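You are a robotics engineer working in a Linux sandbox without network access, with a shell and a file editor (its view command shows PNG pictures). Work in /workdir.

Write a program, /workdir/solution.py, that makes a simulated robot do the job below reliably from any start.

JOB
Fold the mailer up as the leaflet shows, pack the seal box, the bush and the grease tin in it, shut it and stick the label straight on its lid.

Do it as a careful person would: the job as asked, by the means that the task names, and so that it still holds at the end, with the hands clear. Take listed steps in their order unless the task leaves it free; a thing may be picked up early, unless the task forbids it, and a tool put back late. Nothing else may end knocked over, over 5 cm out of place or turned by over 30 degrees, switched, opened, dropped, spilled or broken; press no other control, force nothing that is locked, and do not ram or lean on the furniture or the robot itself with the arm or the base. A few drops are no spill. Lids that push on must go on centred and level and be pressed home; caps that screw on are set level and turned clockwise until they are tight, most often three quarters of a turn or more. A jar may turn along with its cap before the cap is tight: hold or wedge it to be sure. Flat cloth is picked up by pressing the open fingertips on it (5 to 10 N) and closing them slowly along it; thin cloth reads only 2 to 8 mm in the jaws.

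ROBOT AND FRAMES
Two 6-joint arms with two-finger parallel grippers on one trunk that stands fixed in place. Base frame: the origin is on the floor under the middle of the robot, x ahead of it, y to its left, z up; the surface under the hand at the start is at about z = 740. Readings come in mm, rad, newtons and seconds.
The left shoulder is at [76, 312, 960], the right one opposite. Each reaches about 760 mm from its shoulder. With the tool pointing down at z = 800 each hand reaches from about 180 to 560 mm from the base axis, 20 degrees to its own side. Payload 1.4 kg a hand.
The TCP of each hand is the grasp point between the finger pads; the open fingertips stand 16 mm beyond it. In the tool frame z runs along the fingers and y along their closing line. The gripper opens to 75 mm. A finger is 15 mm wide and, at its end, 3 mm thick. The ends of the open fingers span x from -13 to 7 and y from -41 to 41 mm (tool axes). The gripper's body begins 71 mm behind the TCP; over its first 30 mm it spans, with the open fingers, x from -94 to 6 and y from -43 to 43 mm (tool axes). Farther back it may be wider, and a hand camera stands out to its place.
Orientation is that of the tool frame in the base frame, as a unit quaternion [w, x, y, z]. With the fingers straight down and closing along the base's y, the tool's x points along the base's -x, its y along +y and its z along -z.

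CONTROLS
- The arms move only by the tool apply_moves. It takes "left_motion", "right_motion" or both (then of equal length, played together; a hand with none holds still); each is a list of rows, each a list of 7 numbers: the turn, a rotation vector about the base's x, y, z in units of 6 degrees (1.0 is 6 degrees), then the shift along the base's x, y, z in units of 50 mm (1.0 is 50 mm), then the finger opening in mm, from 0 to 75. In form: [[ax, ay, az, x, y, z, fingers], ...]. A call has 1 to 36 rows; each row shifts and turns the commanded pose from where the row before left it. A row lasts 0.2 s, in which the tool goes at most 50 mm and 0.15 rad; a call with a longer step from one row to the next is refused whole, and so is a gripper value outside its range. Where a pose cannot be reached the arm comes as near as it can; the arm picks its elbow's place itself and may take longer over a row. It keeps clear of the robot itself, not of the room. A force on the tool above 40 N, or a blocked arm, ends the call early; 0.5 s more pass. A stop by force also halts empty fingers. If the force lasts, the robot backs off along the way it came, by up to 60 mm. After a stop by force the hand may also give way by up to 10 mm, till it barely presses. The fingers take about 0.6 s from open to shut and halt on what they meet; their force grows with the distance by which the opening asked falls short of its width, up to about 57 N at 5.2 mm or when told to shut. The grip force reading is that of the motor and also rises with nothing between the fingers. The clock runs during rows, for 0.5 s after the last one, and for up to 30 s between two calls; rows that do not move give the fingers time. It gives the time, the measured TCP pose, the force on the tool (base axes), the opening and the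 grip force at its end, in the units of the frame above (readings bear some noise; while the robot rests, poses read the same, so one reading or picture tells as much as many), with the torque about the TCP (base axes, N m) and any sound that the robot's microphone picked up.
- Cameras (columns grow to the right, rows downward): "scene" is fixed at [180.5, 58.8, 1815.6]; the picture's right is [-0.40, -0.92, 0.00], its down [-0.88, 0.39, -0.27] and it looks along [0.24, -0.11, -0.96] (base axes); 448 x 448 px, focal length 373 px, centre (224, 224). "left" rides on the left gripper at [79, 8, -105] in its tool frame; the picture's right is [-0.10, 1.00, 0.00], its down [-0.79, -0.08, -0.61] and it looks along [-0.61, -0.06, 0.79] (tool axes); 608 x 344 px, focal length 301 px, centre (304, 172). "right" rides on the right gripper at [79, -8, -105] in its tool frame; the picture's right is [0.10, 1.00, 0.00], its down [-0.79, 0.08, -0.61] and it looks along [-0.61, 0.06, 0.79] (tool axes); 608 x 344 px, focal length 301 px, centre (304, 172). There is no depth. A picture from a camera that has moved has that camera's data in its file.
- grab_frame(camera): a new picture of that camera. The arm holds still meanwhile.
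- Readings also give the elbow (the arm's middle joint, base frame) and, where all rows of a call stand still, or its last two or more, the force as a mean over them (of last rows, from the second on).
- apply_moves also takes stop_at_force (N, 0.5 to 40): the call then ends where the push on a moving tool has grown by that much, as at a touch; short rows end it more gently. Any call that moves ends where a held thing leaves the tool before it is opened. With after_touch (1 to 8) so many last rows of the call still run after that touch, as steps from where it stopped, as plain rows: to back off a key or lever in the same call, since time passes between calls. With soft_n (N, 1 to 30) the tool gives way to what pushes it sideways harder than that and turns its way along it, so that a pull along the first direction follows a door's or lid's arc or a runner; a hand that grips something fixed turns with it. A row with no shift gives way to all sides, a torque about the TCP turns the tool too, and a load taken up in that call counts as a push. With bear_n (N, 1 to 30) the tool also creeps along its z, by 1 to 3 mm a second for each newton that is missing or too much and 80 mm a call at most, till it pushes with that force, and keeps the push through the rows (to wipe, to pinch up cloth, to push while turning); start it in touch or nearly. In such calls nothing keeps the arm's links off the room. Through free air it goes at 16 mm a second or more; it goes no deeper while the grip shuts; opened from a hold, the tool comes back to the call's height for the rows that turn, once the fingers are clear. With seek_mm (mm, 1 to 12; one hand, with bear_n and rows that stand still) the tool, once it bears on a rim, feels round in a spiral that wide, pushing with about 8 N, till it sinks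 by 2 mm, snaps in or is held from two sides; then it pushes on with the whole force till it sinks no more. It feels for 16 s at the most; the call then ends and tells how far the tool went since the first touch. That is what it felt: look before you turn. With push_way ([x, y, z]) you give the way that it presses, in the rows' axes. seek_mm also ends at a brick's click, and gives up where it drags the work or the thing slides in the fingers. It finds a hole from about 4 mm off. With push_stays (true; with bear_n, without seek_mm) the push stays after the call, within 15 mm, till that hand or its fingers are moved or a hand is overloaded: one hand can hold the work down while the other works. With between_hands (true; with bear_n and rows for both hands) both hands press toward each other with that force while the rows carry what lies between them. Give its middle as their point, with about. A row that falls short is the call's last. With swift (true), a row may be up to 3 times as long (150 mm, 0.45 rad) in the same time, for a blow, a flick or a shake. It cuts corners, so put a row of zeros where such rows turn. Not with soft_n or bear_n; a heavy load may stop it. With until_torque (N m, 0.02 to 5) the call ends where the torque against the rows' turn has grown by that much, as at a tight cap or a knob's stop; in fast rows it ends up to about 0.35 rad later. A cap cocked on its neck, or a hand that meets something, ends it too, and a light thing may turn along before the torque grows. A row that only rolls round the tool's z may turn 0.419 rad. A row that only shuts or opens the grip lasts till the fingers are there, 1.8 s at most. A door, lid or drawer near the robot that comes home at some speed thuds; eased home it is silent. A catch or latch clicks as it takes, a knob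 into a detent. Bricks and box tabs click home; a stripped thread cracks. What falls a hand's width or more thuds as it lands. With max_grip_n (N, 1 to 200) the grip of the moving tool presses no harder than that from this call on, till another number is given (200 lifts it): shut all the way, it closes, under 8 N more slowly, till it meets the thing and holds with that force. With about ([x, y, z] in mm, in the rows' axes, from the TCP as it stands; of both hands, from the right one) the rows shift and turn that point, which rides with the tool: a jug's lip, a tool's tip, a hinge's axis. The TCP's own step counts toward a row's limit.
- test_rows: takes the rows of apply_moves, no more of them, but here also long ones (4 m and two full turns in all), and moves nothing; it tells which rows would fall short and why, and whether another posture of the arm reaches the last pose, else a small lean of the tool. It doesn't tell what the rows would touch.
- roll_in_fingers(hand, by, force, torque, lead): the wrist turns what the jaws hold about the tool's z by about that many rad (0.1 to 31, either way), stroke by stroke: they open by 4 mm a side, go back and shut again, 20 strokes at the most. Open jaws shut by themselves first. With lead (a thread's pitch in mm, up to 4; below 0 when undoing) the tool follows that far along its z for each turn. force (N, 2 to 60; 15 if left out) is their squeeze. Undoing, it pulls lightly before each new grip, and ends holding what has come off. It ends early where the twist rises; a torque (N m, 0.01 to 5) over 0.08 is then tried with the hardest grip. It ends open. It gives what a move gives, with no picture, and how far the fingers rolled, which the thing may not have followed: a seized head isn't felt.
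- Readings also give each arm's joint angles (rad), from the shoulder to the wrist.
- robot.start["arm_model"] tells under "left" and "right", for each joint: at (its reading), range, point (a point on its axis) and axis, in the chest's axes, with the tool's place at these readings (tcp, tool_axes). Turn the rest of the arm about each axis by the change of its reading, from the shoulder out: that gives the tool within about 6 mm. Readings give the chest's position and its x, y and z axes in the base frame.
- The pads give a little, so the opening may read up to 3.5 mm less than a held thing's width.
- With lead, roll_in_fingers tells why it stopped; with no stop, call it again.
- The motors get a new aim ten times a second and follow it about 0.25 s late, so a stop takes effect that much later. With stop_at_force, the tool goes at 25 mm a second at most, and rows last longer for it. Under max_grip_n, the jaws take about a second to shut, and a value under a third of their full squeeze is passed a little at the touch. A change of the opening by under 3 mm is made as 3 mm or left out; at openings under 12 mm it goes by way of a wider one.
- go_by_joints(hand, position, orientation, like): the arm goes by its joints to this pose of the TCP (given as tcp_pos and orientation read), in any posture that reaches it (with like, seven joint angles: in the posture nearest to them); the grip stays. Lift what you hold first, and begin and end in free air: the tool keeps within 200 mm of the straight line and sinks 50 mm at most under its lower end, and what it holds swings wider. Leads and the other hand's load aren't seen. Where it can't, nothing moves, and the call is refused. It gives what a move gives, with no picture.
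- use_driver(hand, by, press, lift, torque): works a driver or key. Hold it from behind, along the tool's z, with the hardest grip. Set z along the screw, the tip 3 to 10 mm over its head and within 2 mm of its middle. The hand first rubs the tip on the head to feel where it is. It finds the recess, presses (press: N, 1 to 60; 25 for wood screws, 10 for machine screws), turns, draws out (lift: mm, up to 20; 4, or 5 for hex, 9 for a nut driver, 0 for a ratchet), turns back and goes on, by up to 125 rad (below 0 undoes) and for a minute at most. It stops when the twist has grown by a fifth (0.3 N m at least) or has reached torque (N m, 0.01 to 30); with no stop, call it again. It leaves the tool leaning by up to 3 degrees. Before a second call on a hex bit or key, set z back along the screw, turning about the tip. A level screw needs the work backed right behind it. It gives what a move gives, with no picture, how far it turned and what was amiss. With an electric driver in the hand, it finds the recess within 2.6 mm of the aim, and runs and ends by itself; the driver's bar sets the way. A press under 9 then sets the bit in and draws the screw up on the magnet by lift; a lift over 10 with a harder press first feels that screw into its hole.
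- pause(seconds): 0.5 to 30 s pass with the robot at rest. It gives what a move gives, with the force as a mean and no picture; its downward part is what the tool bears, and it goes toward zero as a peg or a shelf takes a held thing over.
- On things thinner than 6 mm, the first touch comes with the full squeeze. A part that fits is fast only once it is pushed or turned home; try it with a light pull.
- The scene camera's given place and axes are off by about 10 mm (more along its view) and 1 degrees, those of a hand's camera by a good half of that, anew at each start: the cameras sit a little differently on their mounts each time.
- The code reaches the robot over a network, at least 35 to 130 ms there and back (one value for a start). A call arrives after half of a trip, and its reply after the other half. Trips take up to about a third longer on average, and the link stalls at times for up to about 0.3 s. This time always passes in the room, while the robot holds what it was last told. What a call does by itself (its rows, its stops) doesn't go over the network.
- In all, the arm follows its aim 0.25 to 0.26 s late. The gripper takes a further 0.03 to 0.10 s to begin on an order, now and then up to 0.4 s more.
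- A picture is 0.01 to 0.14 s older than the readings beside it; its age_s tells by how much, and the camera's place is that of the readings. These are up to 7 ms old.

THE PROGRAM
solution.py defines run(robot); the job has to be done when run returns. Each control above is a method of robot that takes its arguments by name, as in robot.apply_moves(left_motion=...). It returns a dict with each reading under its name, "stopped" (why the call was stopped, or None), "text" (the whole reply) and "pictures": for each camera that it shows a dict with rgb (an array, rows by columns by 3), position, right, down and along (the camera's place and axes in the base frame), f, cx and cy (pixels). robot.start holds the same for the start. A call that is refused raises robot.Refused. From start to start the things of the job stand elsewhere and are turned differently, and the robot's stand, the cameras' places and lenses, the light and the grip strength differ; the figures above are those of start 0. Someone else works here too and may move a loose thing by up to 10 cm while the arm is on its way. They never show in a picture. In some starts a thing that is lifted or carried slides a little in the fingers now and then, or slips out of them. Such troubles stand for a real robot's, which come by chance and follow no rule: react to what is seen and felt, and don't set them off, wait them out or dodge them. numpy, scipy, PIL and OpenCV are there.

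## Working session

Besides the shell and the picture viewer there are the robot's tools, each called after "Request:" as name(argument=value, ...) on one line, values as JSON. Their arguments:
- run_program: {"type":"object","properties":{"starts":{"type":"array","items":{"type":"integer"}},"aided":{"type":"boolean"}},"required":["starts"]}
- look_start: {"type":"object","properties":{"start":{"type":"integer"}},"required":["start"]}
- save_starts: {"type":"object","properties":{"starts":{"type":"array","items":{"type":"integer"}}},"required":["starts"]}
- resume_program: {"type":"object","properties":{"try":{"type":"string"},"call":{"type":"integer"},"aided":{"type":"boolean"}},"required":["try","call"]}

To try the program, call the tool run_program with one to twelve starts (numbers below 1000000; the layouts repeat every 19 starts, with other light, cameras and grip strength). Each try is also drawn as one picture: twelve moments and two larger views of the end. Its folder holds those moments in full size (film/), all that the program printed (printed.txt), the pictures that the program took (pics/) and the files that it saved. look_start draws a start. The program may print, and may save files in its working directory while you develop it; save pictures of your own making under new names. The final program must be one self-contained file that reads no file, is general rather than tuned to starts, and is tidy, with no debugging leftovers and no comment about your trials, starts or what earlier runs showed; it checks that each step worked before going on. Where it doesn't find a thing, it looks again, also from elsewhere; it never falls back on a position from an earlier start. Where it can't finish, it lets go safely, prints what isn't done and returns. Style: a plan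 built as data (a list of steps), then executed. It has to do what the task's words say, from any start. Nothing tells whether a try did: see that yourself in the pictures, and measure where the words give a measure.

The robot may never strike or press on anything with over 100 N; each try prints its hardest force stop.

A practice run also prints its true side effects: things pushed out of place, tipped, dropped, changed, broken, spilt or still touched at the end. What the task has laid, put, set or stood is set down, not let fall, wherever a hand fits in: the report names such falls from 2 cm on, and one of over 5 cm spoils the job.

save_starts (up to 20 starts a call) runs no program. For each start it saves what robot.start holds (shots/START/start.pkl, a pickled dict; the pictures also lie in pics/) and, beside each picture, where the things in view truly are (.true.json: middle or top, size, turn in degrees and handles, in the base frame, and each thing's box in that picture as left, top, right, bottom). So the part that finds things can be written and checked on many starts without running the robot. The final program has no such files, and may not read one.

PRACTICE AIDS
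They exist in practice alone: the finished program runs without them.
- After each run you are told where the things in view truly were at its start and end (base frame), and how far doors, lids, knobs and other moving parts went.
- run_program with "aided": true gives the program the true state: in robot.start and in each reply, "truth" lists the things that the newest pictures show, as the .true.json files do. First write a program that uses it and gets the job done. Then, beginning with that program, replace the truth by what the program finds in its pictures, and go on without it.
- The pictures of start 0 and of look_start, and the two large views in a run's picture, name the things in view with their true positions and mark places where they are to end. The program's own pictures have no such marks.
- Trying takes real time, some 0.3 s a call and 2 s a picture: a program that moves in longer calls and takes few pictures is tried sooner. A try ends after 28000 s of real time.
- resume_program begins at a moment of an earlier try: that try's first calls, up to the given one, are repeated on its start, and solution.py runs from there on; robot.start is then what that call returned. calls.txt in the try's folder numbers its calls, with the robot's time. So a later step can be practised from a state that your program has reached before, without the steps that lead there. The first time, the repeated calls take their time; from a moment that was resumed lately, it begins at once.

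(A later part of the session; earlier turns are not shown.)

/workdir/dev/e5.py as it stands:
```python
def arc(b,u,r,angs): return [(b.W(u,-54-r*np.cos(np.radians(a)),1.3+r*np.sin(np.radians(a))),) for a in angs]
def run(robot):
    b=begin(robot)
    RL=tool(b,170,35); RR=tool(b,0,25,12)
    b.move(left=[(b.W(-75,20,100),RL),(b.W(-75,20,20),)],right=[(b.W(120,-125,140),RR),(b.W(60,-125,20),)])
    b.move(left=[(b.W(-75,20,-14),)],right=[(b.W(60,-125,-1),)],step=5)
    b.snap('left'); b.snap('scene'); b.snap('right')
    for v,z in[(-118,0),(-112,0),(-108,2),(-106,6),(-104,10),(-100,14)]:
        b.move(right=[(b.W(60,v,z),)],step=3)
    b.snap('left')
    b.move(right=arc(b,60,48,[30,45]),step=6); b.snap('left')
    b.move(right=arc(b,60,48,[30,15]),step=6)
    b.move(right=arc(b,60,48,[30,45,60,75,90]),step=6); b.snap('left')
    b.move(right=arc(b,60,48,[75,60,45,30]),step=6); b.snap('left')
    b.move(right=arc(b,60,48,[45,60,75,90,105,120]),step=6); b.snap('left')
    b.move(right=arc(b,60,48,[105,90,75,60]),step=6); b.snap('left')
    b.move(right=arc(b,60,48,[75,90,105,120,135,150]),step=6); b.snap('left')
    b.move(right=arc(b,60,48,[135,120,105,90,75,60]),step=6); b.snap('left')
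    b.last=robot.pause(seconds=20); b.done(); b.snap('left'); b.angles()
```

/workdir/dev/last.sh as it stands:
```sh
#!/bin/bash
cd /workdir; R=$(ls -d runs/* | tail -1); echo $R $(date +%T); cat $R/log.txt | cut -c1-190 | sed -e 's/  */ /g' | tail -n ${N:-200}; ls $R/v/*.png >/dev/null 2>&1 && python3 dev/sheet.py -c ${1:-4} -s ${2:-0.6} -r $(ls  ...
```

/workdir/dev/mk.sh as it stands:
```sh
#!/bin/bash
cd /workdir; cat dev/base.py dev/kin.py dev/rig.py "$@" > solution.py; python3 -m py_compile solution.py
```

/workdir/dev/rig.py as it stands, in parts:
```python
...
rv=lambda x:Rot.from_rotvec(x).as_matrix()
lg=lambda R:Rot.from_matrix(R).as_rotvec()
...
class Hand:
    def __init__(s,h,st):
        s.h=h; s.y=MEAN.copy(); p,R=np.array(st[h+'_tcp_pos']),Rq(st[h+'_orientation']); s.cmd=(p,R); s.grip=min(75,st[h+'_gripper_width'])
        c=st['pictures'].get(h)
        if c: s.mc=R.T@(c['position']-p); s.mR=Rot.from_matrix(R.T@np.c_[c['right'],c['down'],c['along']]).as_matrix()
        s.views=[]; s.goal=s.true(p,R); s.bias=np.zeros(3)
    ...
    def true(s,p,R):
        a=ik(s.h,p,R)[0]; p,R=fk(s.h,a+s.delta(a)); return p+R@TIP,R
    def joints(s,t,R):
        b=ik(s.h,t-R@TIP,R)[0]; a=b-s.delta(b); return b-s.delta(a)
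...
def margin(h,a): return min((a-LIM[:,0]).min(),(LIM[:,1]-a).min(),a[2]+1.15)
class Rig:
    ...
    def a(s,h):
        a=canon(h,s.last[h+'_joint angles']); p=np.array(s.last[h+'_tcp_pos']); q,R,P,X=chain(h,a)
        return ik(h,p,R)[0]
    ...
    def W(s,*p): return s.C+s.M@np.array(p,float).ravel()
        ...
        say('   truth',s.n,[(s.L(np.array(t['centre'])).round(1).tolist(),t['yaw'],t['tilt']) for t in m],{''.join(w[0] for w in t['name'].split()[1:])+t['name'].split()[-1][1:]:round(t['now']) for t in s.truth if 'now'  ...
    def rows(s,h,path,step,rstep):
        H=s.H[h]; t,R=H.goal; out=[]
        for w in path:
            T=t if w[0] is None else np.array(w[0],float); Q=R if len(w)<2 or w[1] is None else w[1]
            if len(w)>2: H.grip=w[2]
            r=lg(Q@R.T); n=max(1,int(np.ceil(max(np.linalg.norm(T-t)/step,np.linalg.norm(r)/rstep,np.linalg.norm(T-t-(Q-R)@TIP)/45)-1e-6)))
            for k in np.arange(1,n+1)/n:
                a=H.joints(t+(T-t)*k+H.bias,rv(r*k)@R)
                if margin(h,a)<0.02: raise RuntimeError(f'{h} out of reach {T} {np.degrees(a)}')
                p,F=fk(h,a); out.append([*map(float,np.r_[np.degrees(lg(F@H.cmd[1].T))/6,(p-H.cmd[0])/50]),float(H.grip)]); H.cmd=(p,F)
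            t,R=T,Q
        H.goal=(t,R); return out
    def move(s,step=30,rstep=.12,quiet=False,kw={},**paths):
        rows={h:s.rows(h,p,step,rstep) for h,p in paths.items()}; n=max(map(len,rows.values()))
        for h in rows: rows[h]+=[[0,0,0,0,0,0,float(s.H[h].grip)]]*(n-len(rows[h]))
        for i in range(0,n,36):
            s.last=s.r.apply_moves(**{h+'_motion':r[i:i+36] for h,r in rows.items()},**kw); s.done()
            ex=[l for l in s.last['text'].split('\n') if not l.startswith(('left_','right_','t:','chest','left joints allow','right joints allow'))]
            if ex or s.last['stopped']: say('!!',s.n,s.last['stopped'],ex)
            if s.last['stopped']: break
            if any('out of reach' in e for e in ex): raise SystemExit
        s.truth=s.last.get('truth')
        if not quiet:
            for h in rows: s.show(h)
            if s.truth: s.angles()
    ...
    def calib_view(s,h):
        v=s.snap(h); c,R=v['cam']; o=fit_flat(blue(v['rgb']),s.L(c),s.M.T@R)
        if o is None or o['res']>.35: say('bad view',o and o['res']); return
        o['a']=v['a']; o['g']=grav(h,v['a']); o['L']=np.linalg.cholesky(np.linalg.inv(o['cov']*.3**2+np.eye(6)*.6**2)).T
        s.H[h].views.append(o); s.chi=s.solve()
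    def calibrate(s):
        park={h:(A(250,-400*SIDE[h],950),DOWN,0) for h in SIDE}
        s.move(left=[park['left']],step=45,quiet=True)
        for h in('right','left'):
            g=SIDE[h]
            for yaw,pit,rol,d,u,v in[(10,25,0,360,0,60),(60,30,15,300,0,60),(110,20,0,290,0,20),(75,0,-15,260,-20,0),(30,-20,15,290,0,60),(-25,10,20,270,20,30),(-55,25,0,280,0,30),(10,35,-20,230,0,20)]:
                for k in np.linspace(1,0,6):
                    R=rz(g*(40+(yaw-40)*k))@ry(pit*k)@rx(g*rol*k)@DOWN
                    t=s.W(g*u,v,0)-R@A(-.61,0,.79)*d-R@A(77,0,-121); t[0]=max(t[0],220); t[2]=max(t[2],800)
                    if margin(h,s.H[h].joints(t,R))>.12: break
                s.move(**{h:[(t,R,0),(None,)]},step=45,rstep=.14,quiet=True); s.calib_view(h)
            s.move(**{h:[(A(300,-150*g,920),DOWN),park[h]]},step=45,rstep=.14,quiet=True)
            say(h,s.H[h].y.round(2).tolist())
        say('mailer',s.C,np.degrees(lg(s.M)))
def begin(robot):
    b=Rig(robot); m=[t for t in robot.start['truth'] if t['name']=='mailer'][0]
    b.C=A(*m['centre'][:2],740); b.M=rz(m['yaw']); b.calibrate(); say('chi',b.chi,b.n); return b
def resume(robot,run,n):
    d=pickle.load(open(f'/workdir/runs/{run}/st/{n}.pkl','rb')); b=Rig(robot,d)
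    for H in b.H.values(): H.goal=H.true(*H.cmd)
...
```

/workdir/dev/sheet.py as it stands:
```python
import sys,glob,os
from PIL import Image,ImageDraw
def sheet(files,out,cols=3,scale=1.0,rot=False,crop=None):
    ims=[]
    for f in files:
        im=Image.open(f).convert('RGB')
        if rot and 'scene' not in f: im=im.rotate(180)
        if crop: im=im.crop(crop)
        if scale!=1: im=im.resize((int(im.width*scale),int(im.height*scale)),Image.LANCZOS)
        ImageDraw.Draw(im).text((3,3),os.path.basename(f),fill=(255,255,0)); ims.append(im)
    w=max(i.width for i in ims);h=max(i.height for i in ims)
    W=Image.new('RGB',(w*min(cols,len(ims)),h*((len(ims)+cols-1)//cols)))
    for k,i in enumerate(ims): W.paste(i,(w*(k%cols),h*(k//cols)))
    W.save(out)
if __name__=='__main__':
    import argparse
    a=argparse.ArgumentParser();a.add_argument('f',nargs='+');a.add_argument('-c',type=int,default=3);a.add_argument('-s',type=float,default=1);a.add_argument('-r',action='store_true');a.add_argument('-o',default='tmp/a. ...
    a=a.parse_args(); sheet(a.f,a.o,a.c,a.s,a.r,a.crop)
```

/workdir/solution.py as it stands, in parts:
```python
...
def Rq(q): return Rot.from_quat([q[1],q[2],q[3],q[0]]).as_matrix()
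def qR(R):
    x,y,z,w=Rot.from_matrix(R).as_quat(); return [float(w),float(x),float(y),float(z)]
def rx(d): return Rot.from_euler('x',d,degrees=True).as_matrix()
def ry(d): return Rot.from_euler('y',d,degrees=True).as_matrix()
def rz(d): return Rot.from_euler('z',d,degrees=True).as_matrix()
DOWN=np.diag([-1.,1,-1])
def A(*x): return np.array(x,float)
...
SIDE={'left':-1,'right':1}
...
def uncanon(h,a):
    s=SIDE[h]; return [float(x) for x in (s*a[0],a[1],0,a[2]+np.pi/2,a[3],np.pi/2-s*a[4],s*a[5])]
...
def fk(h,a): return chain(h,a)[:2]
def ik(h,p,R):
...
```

View /workdir/tmp/a.png

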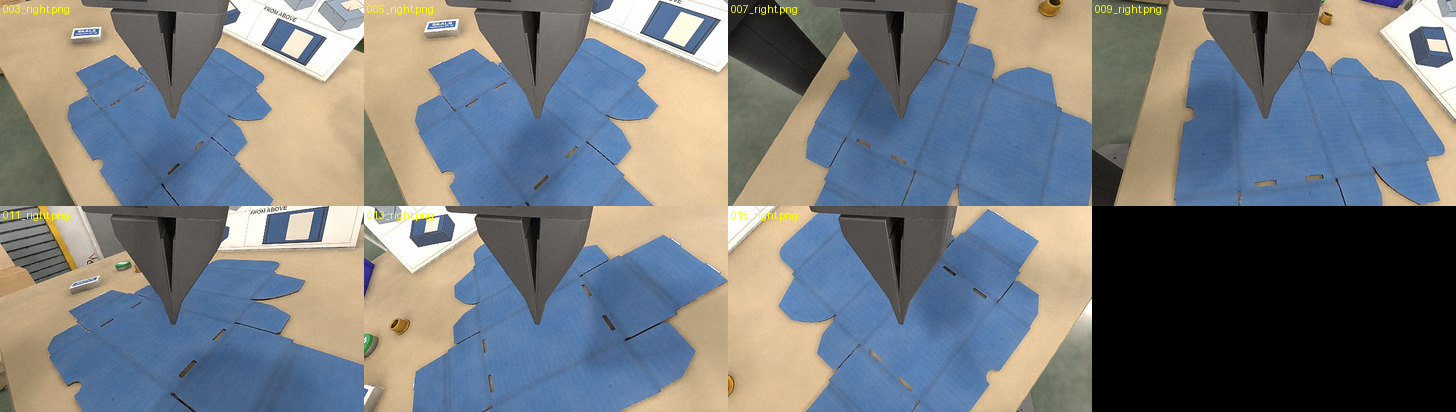

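```bash
cd /workdir; python3 - <<'EOF'
s=open('dev/rig.py').read()
i=s.index("    def calibrate(s):");j=s.index("def begin(")
s=s[:i]+'''    def calibrate(s):
        park={h:(A(270,-400*SIDE[h],930),DOWN,0) for h in SIDE}
        s.move(left=[park['left']],step=45,quiet=True,joint=True)
        for h in('right','left'):
            H=s.H[h]; rng=np.random.default_rng(0); cand=[]
            while len(cand)<150:
                R=rz(rng.uniform(-150,150))@ry(rng.uniform(-35,25))@rx(rng.uniform(-35,35))@DOWN
                t=s.W(rng.uniform(-50,50),rng.uniform(0,80),0)-R@A(-.61,0,.79)*rng.uniform(220,380)-R@A(72,0,-121)
                a=H.joints(t,R)
                if margin(h,a)<.15 or t[2]<830 or t[0]>520 or (R@A(-.61,0,.79))[2]>-.68 or min(t[0],(t+R@A(-51,0,-182))[0])<230: continue
                cand.append((a,t,R))
            J=np.array([c[0] for c in cand])*A(1,1,1,1.5,1.5,.7); pick=[int(np.argmin(np.linalg.norm(J-J.mean(0),axis=1)))]
            while len(pick)<8: pick.append(int(np.argmax(np.linalg.norm(J[:,None]-J[pick],axis=2).min(1))))
            for k in pick[:1]+sorted(pick[1:],key=lambda k:J[k,5]):
                s.move(**{h:[(*cand[k][1:],0),(None,)]},step=45,rstep=.14,quiet=True,joint=True); s.calib_view(h)
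            s.move(**{h:[(A(330,-150*SIDE[h],920),DOWN),park[h]]},step=45,rstep=.14,quiet=True,joint=True)
            say(h,s.H[h].y.round(2).tolist())
        say('mailer',s.C,np.degrees(lg(s.M)))
'''+s[j:]
s=s.replace("def rows(s,h,path,step,rstep):","def rows(s,h,path,step,rstep,joint):").replace("def move(s,step=30,rstep=.12,quiet=False,","def move(s,step=30,rstep=.12,quiet=False,joint=False,").replace("s.rows(h,p,step,rstep)","s.rows(h,p,step,rstep,joint)")
s=s.replace("""            for k in np.arange(1,n+1)/n:
                a=H.joints(t+(T-t)*k+H.bias,rv(r*k)@R)
""","""            if joint:
                a0,a1=H.joints(t+H.bias,R),H.joints(T+H.bias,Q); F=[fk(h,a0+(a1-a0)*k) for k in np.linspace(0,1,13)]
                n=max(1,int(np.ceil(12*max(max(np.linalg.norm(x[0]-y[0])/step,np.linalg.norm(lg(x[1]@y[1].T))/rstep) for x,y in zip(F,F[1:])))))
            for k in np.arange(1,n+1)/n:
                a=a0+(a1-a0)*k if joint else H.joints(t+(T-t)*k+H.bias,rv(r*k)@R)
""")
open('dev/rig.py','w').write(s)
EOF
dev/mk.sh dev/e5.py
cat > dev/fake.py <<'EOF'
"""dry run of solution.py against an ideal robot: checks reach and row limits only"""
import sys,pickle,json,numpy as np,os
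exec(open('/workdir/solution.py').read())
class Refused(Exception): pass
class Fake:
    Refused=Refused
    def __init__(s,i):
        s.start=pickle.load(open(f'/workdir/shots/{i}/start.pkl','rb')); s.start['truth']=json.load(open(f'/workdir/shots/{i}/pics/000_scene.true.json'))['things']
        s.p={h:(np.array(s.start[h+'_tcp_pos']),Rq(s.start[h+'_orientation'])) for h in SIDE}
    def rep(s):
        r=dict(s.start); r['text']=''; r.pop('truth')
        for h,(p,R) in s.p.items(): r[h+'_tcp_pos']=p; r[h+'_orientation']=qR(R); r[h+'_joint angles']=uncanon(h,ik(h,p,R)[0])
        return r
    def apply_moves(s,**k):
        for h in SIDE:
            for r in k.get(h+'_motion',[]):
                r=np.array(r); assert np.linalg.norm(r[3:6])<=1 and np.linalg.norm(r[:3])*6<=8.59,r
                s.p[h]=(s.p[h][0]+r[3:6]*50,rv(np.radians(r[:3]*6))@s.p[h][1])
        return s.rep()
    def pause(s,**k): return s.rep()
    def grab_frame(s,camera): return dict(pictures=s.start['pictures'],truth=[])
os.makedirs('/tmp/fake',exist_ok=True); os.chdir('/tmp/fake')
def begin(robot):
    b=Rig(robot); m=[t for t in robot.start['truth'] if t['name']=='mailer'][0]
    b.C=A(*m['centre'][:2],740); b.M=rz(m['yaw']); Rig.calib_view=lambda s,h:None; b.calibrate(); return b
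_res=resume
def resume(robot,run,n):
    b=_res(robot,run,n); robot.p={h:b.H[h].cmd for h in SIDE}; b.last=robot.rep(); return b
say=lambda *a:None
run(Fake(int(sys.argv[1]))); print('dry ok')
EOF
python3 dev/fake.py 5
```

```text
dry ok
```

Request:
run_program(starts=[5], aided=true)

```text
start 5: the program ran to its end; ended at 116 s after 64 calls; force stops 0; side effects: pk mailer is still touched; picture: runs/010_start5/film.png
truly, at the start (base frame, mm): mailer middle [440.0, -51.0, 741.0], turned -91.0 degrees; seal box middle [476.0, 268.0, 748.0], turned -32.0 degrees; mailer inside top [444.0, -51.0, 743.0], turned -91.0 degrees; bush middle [608.0, 206.0, 749.0], turned 171.0 degrees; grease tin middle [608.0, 294.0, 749.0], turned -75.0 degrees; label middle [626.0, -426.0, 815.0], turned -94.0 degrees; mailer front wall middle [357.0, -50.0, 741.0], turned to 0.0 degrees (shut 90.0, open 0.0); mailer right front ear middle [357.0, -161.0, 741.0], turned to -0.0 degrees (shut 90.0, open 0.0); mailer left front ear middle [359.0, 61.0, 741.0], turned to -0.0 degrees (shut 90.0, open 0.0); mailer right outer wall middle [439.0, -171.0, 741.0], turned to -0.0 degrees (shut 90.0, open 0.0); mailer right wall top middle [438.0, -204.0, 741.0], turned to 0.0 degrees (shut 90.0, open 0.0); mailer left outer wall middle [441.0, 70.0, 741.0], turned to -0.0 degrees (shut 90.0, open 0.0); mailer right inner wall middle [438.0, -236.0, 741.0], turned to 0.0 degrees (shut 90.0, open 0.0); mailer left wall top middle [442.0, 103.0, 741.0], turned to 0.0 degrees (shut 90.0, open 0.0); mailer back wall middle [524.0, -51.0, 741.0], turned to -0.0 degrees (shut 90.0, open 0.0); mailer right back ear middle [521.0, -163.0, 741.0], turned to 0.0 degrees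 (shut 90.0, open 0.0)
truly, at the end (base frame, mm): mailer middle [441.0, -51.0, 741.0], turned -91.0 degrees; seal box middle [476.0, 268.0, 748.0], turned -32.0 degrees; mailer inside top [445.0, -51.0, 743.0], turned -91.0 degrees; bush middle [608.0, 206.0, 749.0], turned 171.0 degrees; grease tin middle [608.0, 294.0, 749.0], turned -75.0 degrees; label middle [626.0, -426.0, 815.0], turned -94.0 degrees; mailer left outer wall middle [442.0, 69.0, 742.0], turned to 0.0 degrees (shut 90.0, open 0.0); mailer left back ear middle [524.0, 59.0, 742.0], turned to 0.0 degrees (shut 90.0, open 0.0); mailer right front ear middle [357.0, -161.0, 742.0], turned to 0.0 degrees (shut 90.0, open 0.0); mailer left wall top middle [442.0, 102.0, 742.0], turned to -0.0 degrees (shut 90.0, open 0.0); mailer front wall middle [358.0, -50.0, 742.0], turned to 0.0 degrees (shut 90.0, open 0.0); mailer back wall middle [524.0, -52.0, 741.0], turned to -0.0 degrees (shut 90.0, open 0.0); mailer left inner wall middle [443.0, 134.0, 742.0], turned to -0.0 degrees (shut 90.0, open 0.0); mailer left front ear middle [360.0, 61.0, 742.0], turned to 0.0 degrees (shut 90.0, open 0.0); mailer right outer wall middle [439.0, -172.0, 741.0], turned to -0.0 degrees (shut 90.0, open 0.0); mailer right wall top middle [439.0, -205.0, 741.0], turned to 0.0 degrees (shut 90.0, open 0.0)
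truly, parts that move: mailer front wall turns from 90 (shut) to 0 (open) degrees: 0 at the start, 0 to 0 on the way, 0 at the end; mailer right front ear turns from 90 (shut) to 0 (open) degrees: -0 at the start, -0 to -0 on the way, 0 at the end; mailer left front ear turns from 90 (shut) to 0 (open) degrees: -0 at the start, -0 to -0 on the way, 0 at the end; mailer right outer wall turns from 90 (shut) to 0 (open) degrees: -0 at the start, -0 to -0 on the way, -0 at the end; mailer right wall top turns from 90 (shut) to 0 (open) degrees: 0 at the start, 0 to 0 on the way, 0 at the end; mailer left outer wall turns from 90 (shut) to 0 (open) degrees: -0 at the start, -0 to -0 on the way, 0 at the end; mailer right inner wall turns from 90 (shut) to 0 (open) degrees: 0 at the start, 0 to 0 on the way, 0 at the end; mailer left wall top turns from 90 (shut) to 0 (open) degrees: 0 at the start, 0 to 0 on the way, -0 at the end
```

```bash
cd /workdir; dev/last.sh 4 0.6 12
```

```text
runs/010_start5 16:55:26
right [0.0, -0.44, -0.7, 1.15, -2.51, -0.66, -0.0, 0.01, 0.27, 0.42, 0.37, -0.0, -2.04, -4.15, 8.95, -0.27, -0.37, -0.2]
left [-0.6, -0.06, -1.1, 1.51, 1.12, 3.89, 0.0, 0.03, 0.15, 0.48, 0.3, 0.0, -5.53, 4.68, -4.83, 0.04, -0.0, 0.25]
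mailer [434.8 -51.5 739.4] [ -0. -0. -90.7]
chi 1.0542969328645544 35
36 l t 59.3 goal [-75. 20. 20.] err [0.1 0.1 2.2] F [-0.4 -1.6 0.6] w 0.0
36 r t 59.3 goal [ 60. -125. 20.] err [-1.1 0.8 1.5] F [-0.1 0.4 2.6] w 0.0
 truth 36 [([-0.6, 5.2, 1.6], -91.0, 0)] {}
37 l t 61.3 goal [-75. 20. -14.] err [ 1. 0.9 16.5] F [-1.6 -3.1 5.3] w 0.0
37 r t 61.3 goal [ 60. -125. -1.] err [-1.1 0.2 2.5] F [ 1.2 -2.9 5.6] w 0.0
 truth 37 [([-0.6, 5.2, 1.6], -91.0, 0)] {}
41 r t 62.9 goal [ 60. -118. 0.] err [-0.8 -2.6 1.4] F [ 2.5 -3.2 4.4] w 0.0
 truth 41 [([-0.6, 6.2, 1.6], -91.0, 0)] {}
42 r t 64.0 goal [ 60. -112. 0.] err [-0.5 -8.2 1.2] F [ 0.4 -3.6 6.1] w 0.0
 truth 42 [([-0.6, 6.2, 1.6], -91.0, 0)] {}
43 r t 65.0 goal [ 60. -108. 2.] err [ 0.2 -10.3 -0.3] F [ 0.9 -4.6 2.5] w 0.0
 truth 43 [([-0.6, 6.2, 1.6], -91.0, 0)] {}
44 r t 66.0 goal [ 60. -106. 6.] err [-1. -5.3 -1.4] F [ 0.9 -0.6 0.2] w 0.0
 truth 44 [([-0.6, 6.2, 1.6], -91.0, 0)] {}
45 r t 67.0 goal [ 60. -104. 10.] err [-1.6 -3.7 -3.2] F [-0.5 0.2 -0.5] w 0.0
 truth 45 [([-0.6, 6.2, 1.6], -91.0, 0)] {}
46 r t 68.1 goal [ 60. -100. 14.] err [-0.1 -4.1 -3.6] F [0. 0. 0.5] w 0.0
 truth 46 [([-0.6, 6.2, 1.6], -91.0, 0)] {}
48 r t 70.0 goal [ 60. -87.9 35.2] err [ 0.2 -2.3 -3.7] F [ 0. 0. -0.6] w 0.0
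 truth 48 [([-0.6, 6.2, 1.6], -91.0, 0)] {}
50 r t 72.0 goal [ 60. -100.4 13.7] err [-1.6 1.1 1.2] F [-0.1 1.1 1.6] w 0.0
 truth 50 [([-0.6, 6.2, 1.6], -91.0, 0)] {}
51 r t 75.6 goal [ 60. -54. 49.3] err [-0.1 -0.7 0.1] F [ 0.5 -0.9 0.5] w 0.0
 truth 51 [([-0.6, 6.2, 1.6], -91.0, 0)] {}
53 r t 78.8 goal [ 60. -95.6 25.3] err [-1.5 0.7 1.3] F [-0.2 1.2 -0.4] w 0.0
 truth 53 [([-0.6, 6.2, 1.6], -91.0, 0)] {}
55 r t 83.3 goal [ 60. -30. 42.9] err [ 0.7 -1.4 -0.8] F [ 1.1 -1.2 0.6] w 0.0
 truth 55 [([-0.6, 6.2, 1.6], -91.0, 0)] {}
57 r t 86.4 goal [ 60. -78. 42.9] err [-0.4 -0.5 -2.3] F [0.8 0.4 1. ] w 0.0
 truth 57 [([-0.6, 6.2, 1.6], -91.0, 0)] {}
59 r t 90.8 goal [ 60. -12.4 25.3] err [ 1.3 -3.4 -0.2] F [-1.2 -0. 0.8] w 0.0
 truth 59 [([-0.6, 6.2, 1.6], -91.0, 0)] {}
61 r t 95.1 goal [ 60. -78. 42.9] err [-1.1 0.3 -2.8] F [0.4 0.3 0.3] w 0.0
 truth 61 [([-0.6, 6.2, 1.6], -91.0, 0)] {}
 truth 64 [([-0.6, 6.2, 1.6], -91.0, 0)] {}
```

View /workdir/tmp/a.png

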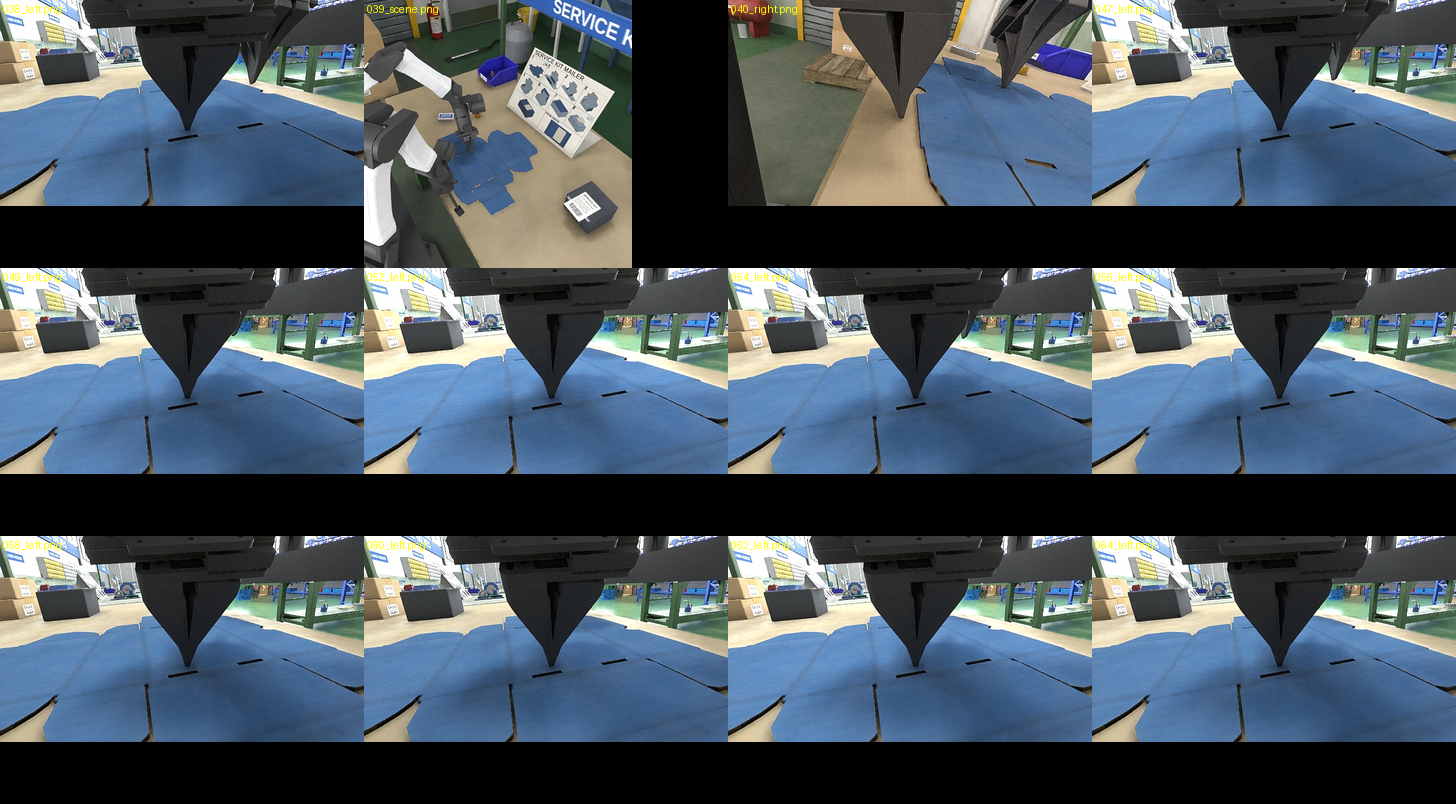

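```bash
cd /workdir; ls . dev runs; cat dev/base.py dev/kin.py
```

```text
.:
__pycache__
dev
pics
runs
shots
solution.py
start0
tmp

dev:
ba.py
base.py
colfit.py
e1.py
e2.py
e3.py
e4.py
e5.py
e6.py
err.py
err2.py
fake.py
fing.py
kin.py
kin0.py
last.sh
lib.py
mk.sh
rect.py
rect2.py
rig.py
sheet.py
tips.py
top.py

runs:
002_start0
003_start0
004_start0
004_start18
005_start15
006_start15
007_start15
008_start15
009_start5
010_start5
import numpy as np, pickle
from scipy.spatial.transform import Rotation as Rot
np.set_printoptions(precision=1, suppress=True, linewidth=200)
def Rq(q): return Rot.from_quat([q[1],q[2],q[3],q[0]]).as_matrix()
def qR(R):
    x,y,z,w=Rot.from_matrix(R).as_quat(); return [float(w),float(x),float(y),float(z)]
def rx(d): return Rot.from_euler('x',d,degrees=True).as_matrix()
def ry(d): return Rot.from_euler('y',d,degrees=True).as_matrix()
def rz(d): return Rot.from_euler('z',d,degrees=True).as_matrix()
DOWN=np.diag([-1.,1,-1])
def A(*x): return np.array(x,float)
class Bot:
    def __init__(s,robot):
        s.r=robot; s.last=robot.start; s.cmd={}; s.grip={}
        s.log=[]
        for h in('left','right'):
            s.cmd[h]=s.pose(h); s.grip[h]=min(75,s.last[h+'_gripper_width'])
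    def pose(s,h): return np.array(s.last[h+'_tcp_pos'],float),Rq(s.last[h+'_orientation'])
    def rows(s,h,path,step=25,rstep=0.1):
        p,R=s.cmd[h]; g=s.grip[h]; out=[]
        for w in path:
            P=p if w[0] is None else np.array(w[0],float); Q=R if w[1] is None else w[1]
            if len(w)>2 and w[2] is not None: g=w[2]
            rv=Rot.from_matrix(Q@R.T).as_rotvec(); d=P-p
            n=max(1,int(np.ceil(max(np.linalg.norm(d)/step,np.linalg.norm(rv)/rstep)-1e-6)))
            out+=[[*(np.degrees(rv)/6/n),*(d/50/n),g]]*n
            p,R=P,Q
        s.cmd[h]=(p,R); s.grip[h]=g
        return [[float(x) for x in r] for r in out]
    def go(s,h,*path,step=25,rstep=0.1,say=True,**kw):
        rows=s.rows(h,path,step,rstep)
        for i in range(0,len(rows),36):
            s.last=s.r.apply_moves(**{h+'_motion':rows[i:i+36]},**kw)
            if s.last['stopped']: break
        if say: s.say(h)
        return s.last
    def say(s,h):
        p,R=s.pose(h); P,Q=s.cmd[h]
        print(h,'t',s.last['t'],'cmd',P,'err',p-P,'rerr',np.degrees(Rot.from_matrix(R@Q.T).as_rotvec()),'F',s.last[h+'_ft_force'],'w',s.last[h+'_gripper_width'],s.last['stopped'],[l for l in s.last['text'].split('\n') if not l.startswith(('left_','right_','t:','chest'))])
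SIDE={'left':-1,'right':1}
T0=np.array([[0,0,1.],[0,1,0],[-1,0,0]])
LIM=np.array([[-2.58,2.58],[-1.535,2.059],[-1.535,1.483],[-1.535,1.535],[-1.535,1.535],[-2.059,2.059]])
def _rx(a): c,s=np.cos(a),np.sin(a); return np.array([[1,0,0],[0,c,-s],[0,s,c]])
def _ry(a): c,s=np.cos(a),np.sin(a); return np.array([[c,0,s],[0,1,0],[-s,0,c]])
def _rz(a): c,s=np.cos(a),np.sin(a); return np.array([[c,-s,0],[s,c,0],[0,0,1]])
def canon(h,q):
    s=SIDE[h]; return np.array([s*q[0],q[1],q[3]-np.pi/2,q[4],-s*(q[5]-np.pi/2),s*q[6]])
def uncanon(h,a):
    s=SIDE[h]; return [float(x) for x in (s*a[0],a[1],0,a[2]+np.pi/2,a[3],np.pi/2-s*a[4],s*a[5])]
def chain(h,a):
    p=np.array([60.,-300*SIDE[h],960]); P=[p]; R=_rz(a[0]); X=[R[:,2]]
    p=p+R@[20,0,0]; P.append(p); X.append(R[:,1]); R=R@_ry(a[1])
    p=p+R@[0,0,264]; P.append(p); X.append(R[:,1]); R=R@_ry(a[2])
    p=p+R@[245,0,60]; P.append(p); X.append(R[:,1]); R=R@_ry(a[3])
    p=p+R@[74,0,0]; P.append(p); X.append(R[:,2]); R=R@_rz(a[4])
    P.append(p); X.append(R[:,0]); R=R@_rx(a[5])
    return p+R@[166.3,0,-44],R@T0,np.array(P),np.array(X)
def fk(h,a): return chain(h,a)[:2]
def ik(h,p,R):
    F=R@T0.T; w=np.asarray(p,float)-F@[166.3,0,-44]-[60,-300*SIDE[h],960]
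    a0=np.arctan2(w[1],w[0]); G=_rz(-a0)@F
    a4=np.arcsin(np.clip(G[1,0],-1,1)); ph=np.arctan2(-G[2,0],G[0,0]); a5=np.arctan2(-G[1,2],G[1,1])
    r=np.hypot(w[0],w[1])-20-74*np.cos(ph); z=w[2]+74*np.sin(ph); d=np.hypot(r,z); L=np.hypot(245,60)
    c=(d*d-264**2-L*L)/(2*264*L); e=np.arccos(np.clip(c,-1,1))
    a1=np.arctan2(r,z)-np.arctan2(L*np.sin(e),264+L*np.cos(e)); a2=e-np.arctan2(245,60)
    a=np.array([a0,a1,a2,ph-a1-a2,a4,a5])
    m=min((a-LIM[:,0]).min(),(LIM[:,1]-a).min(),(264+L-d)/150)
    return a,m
```

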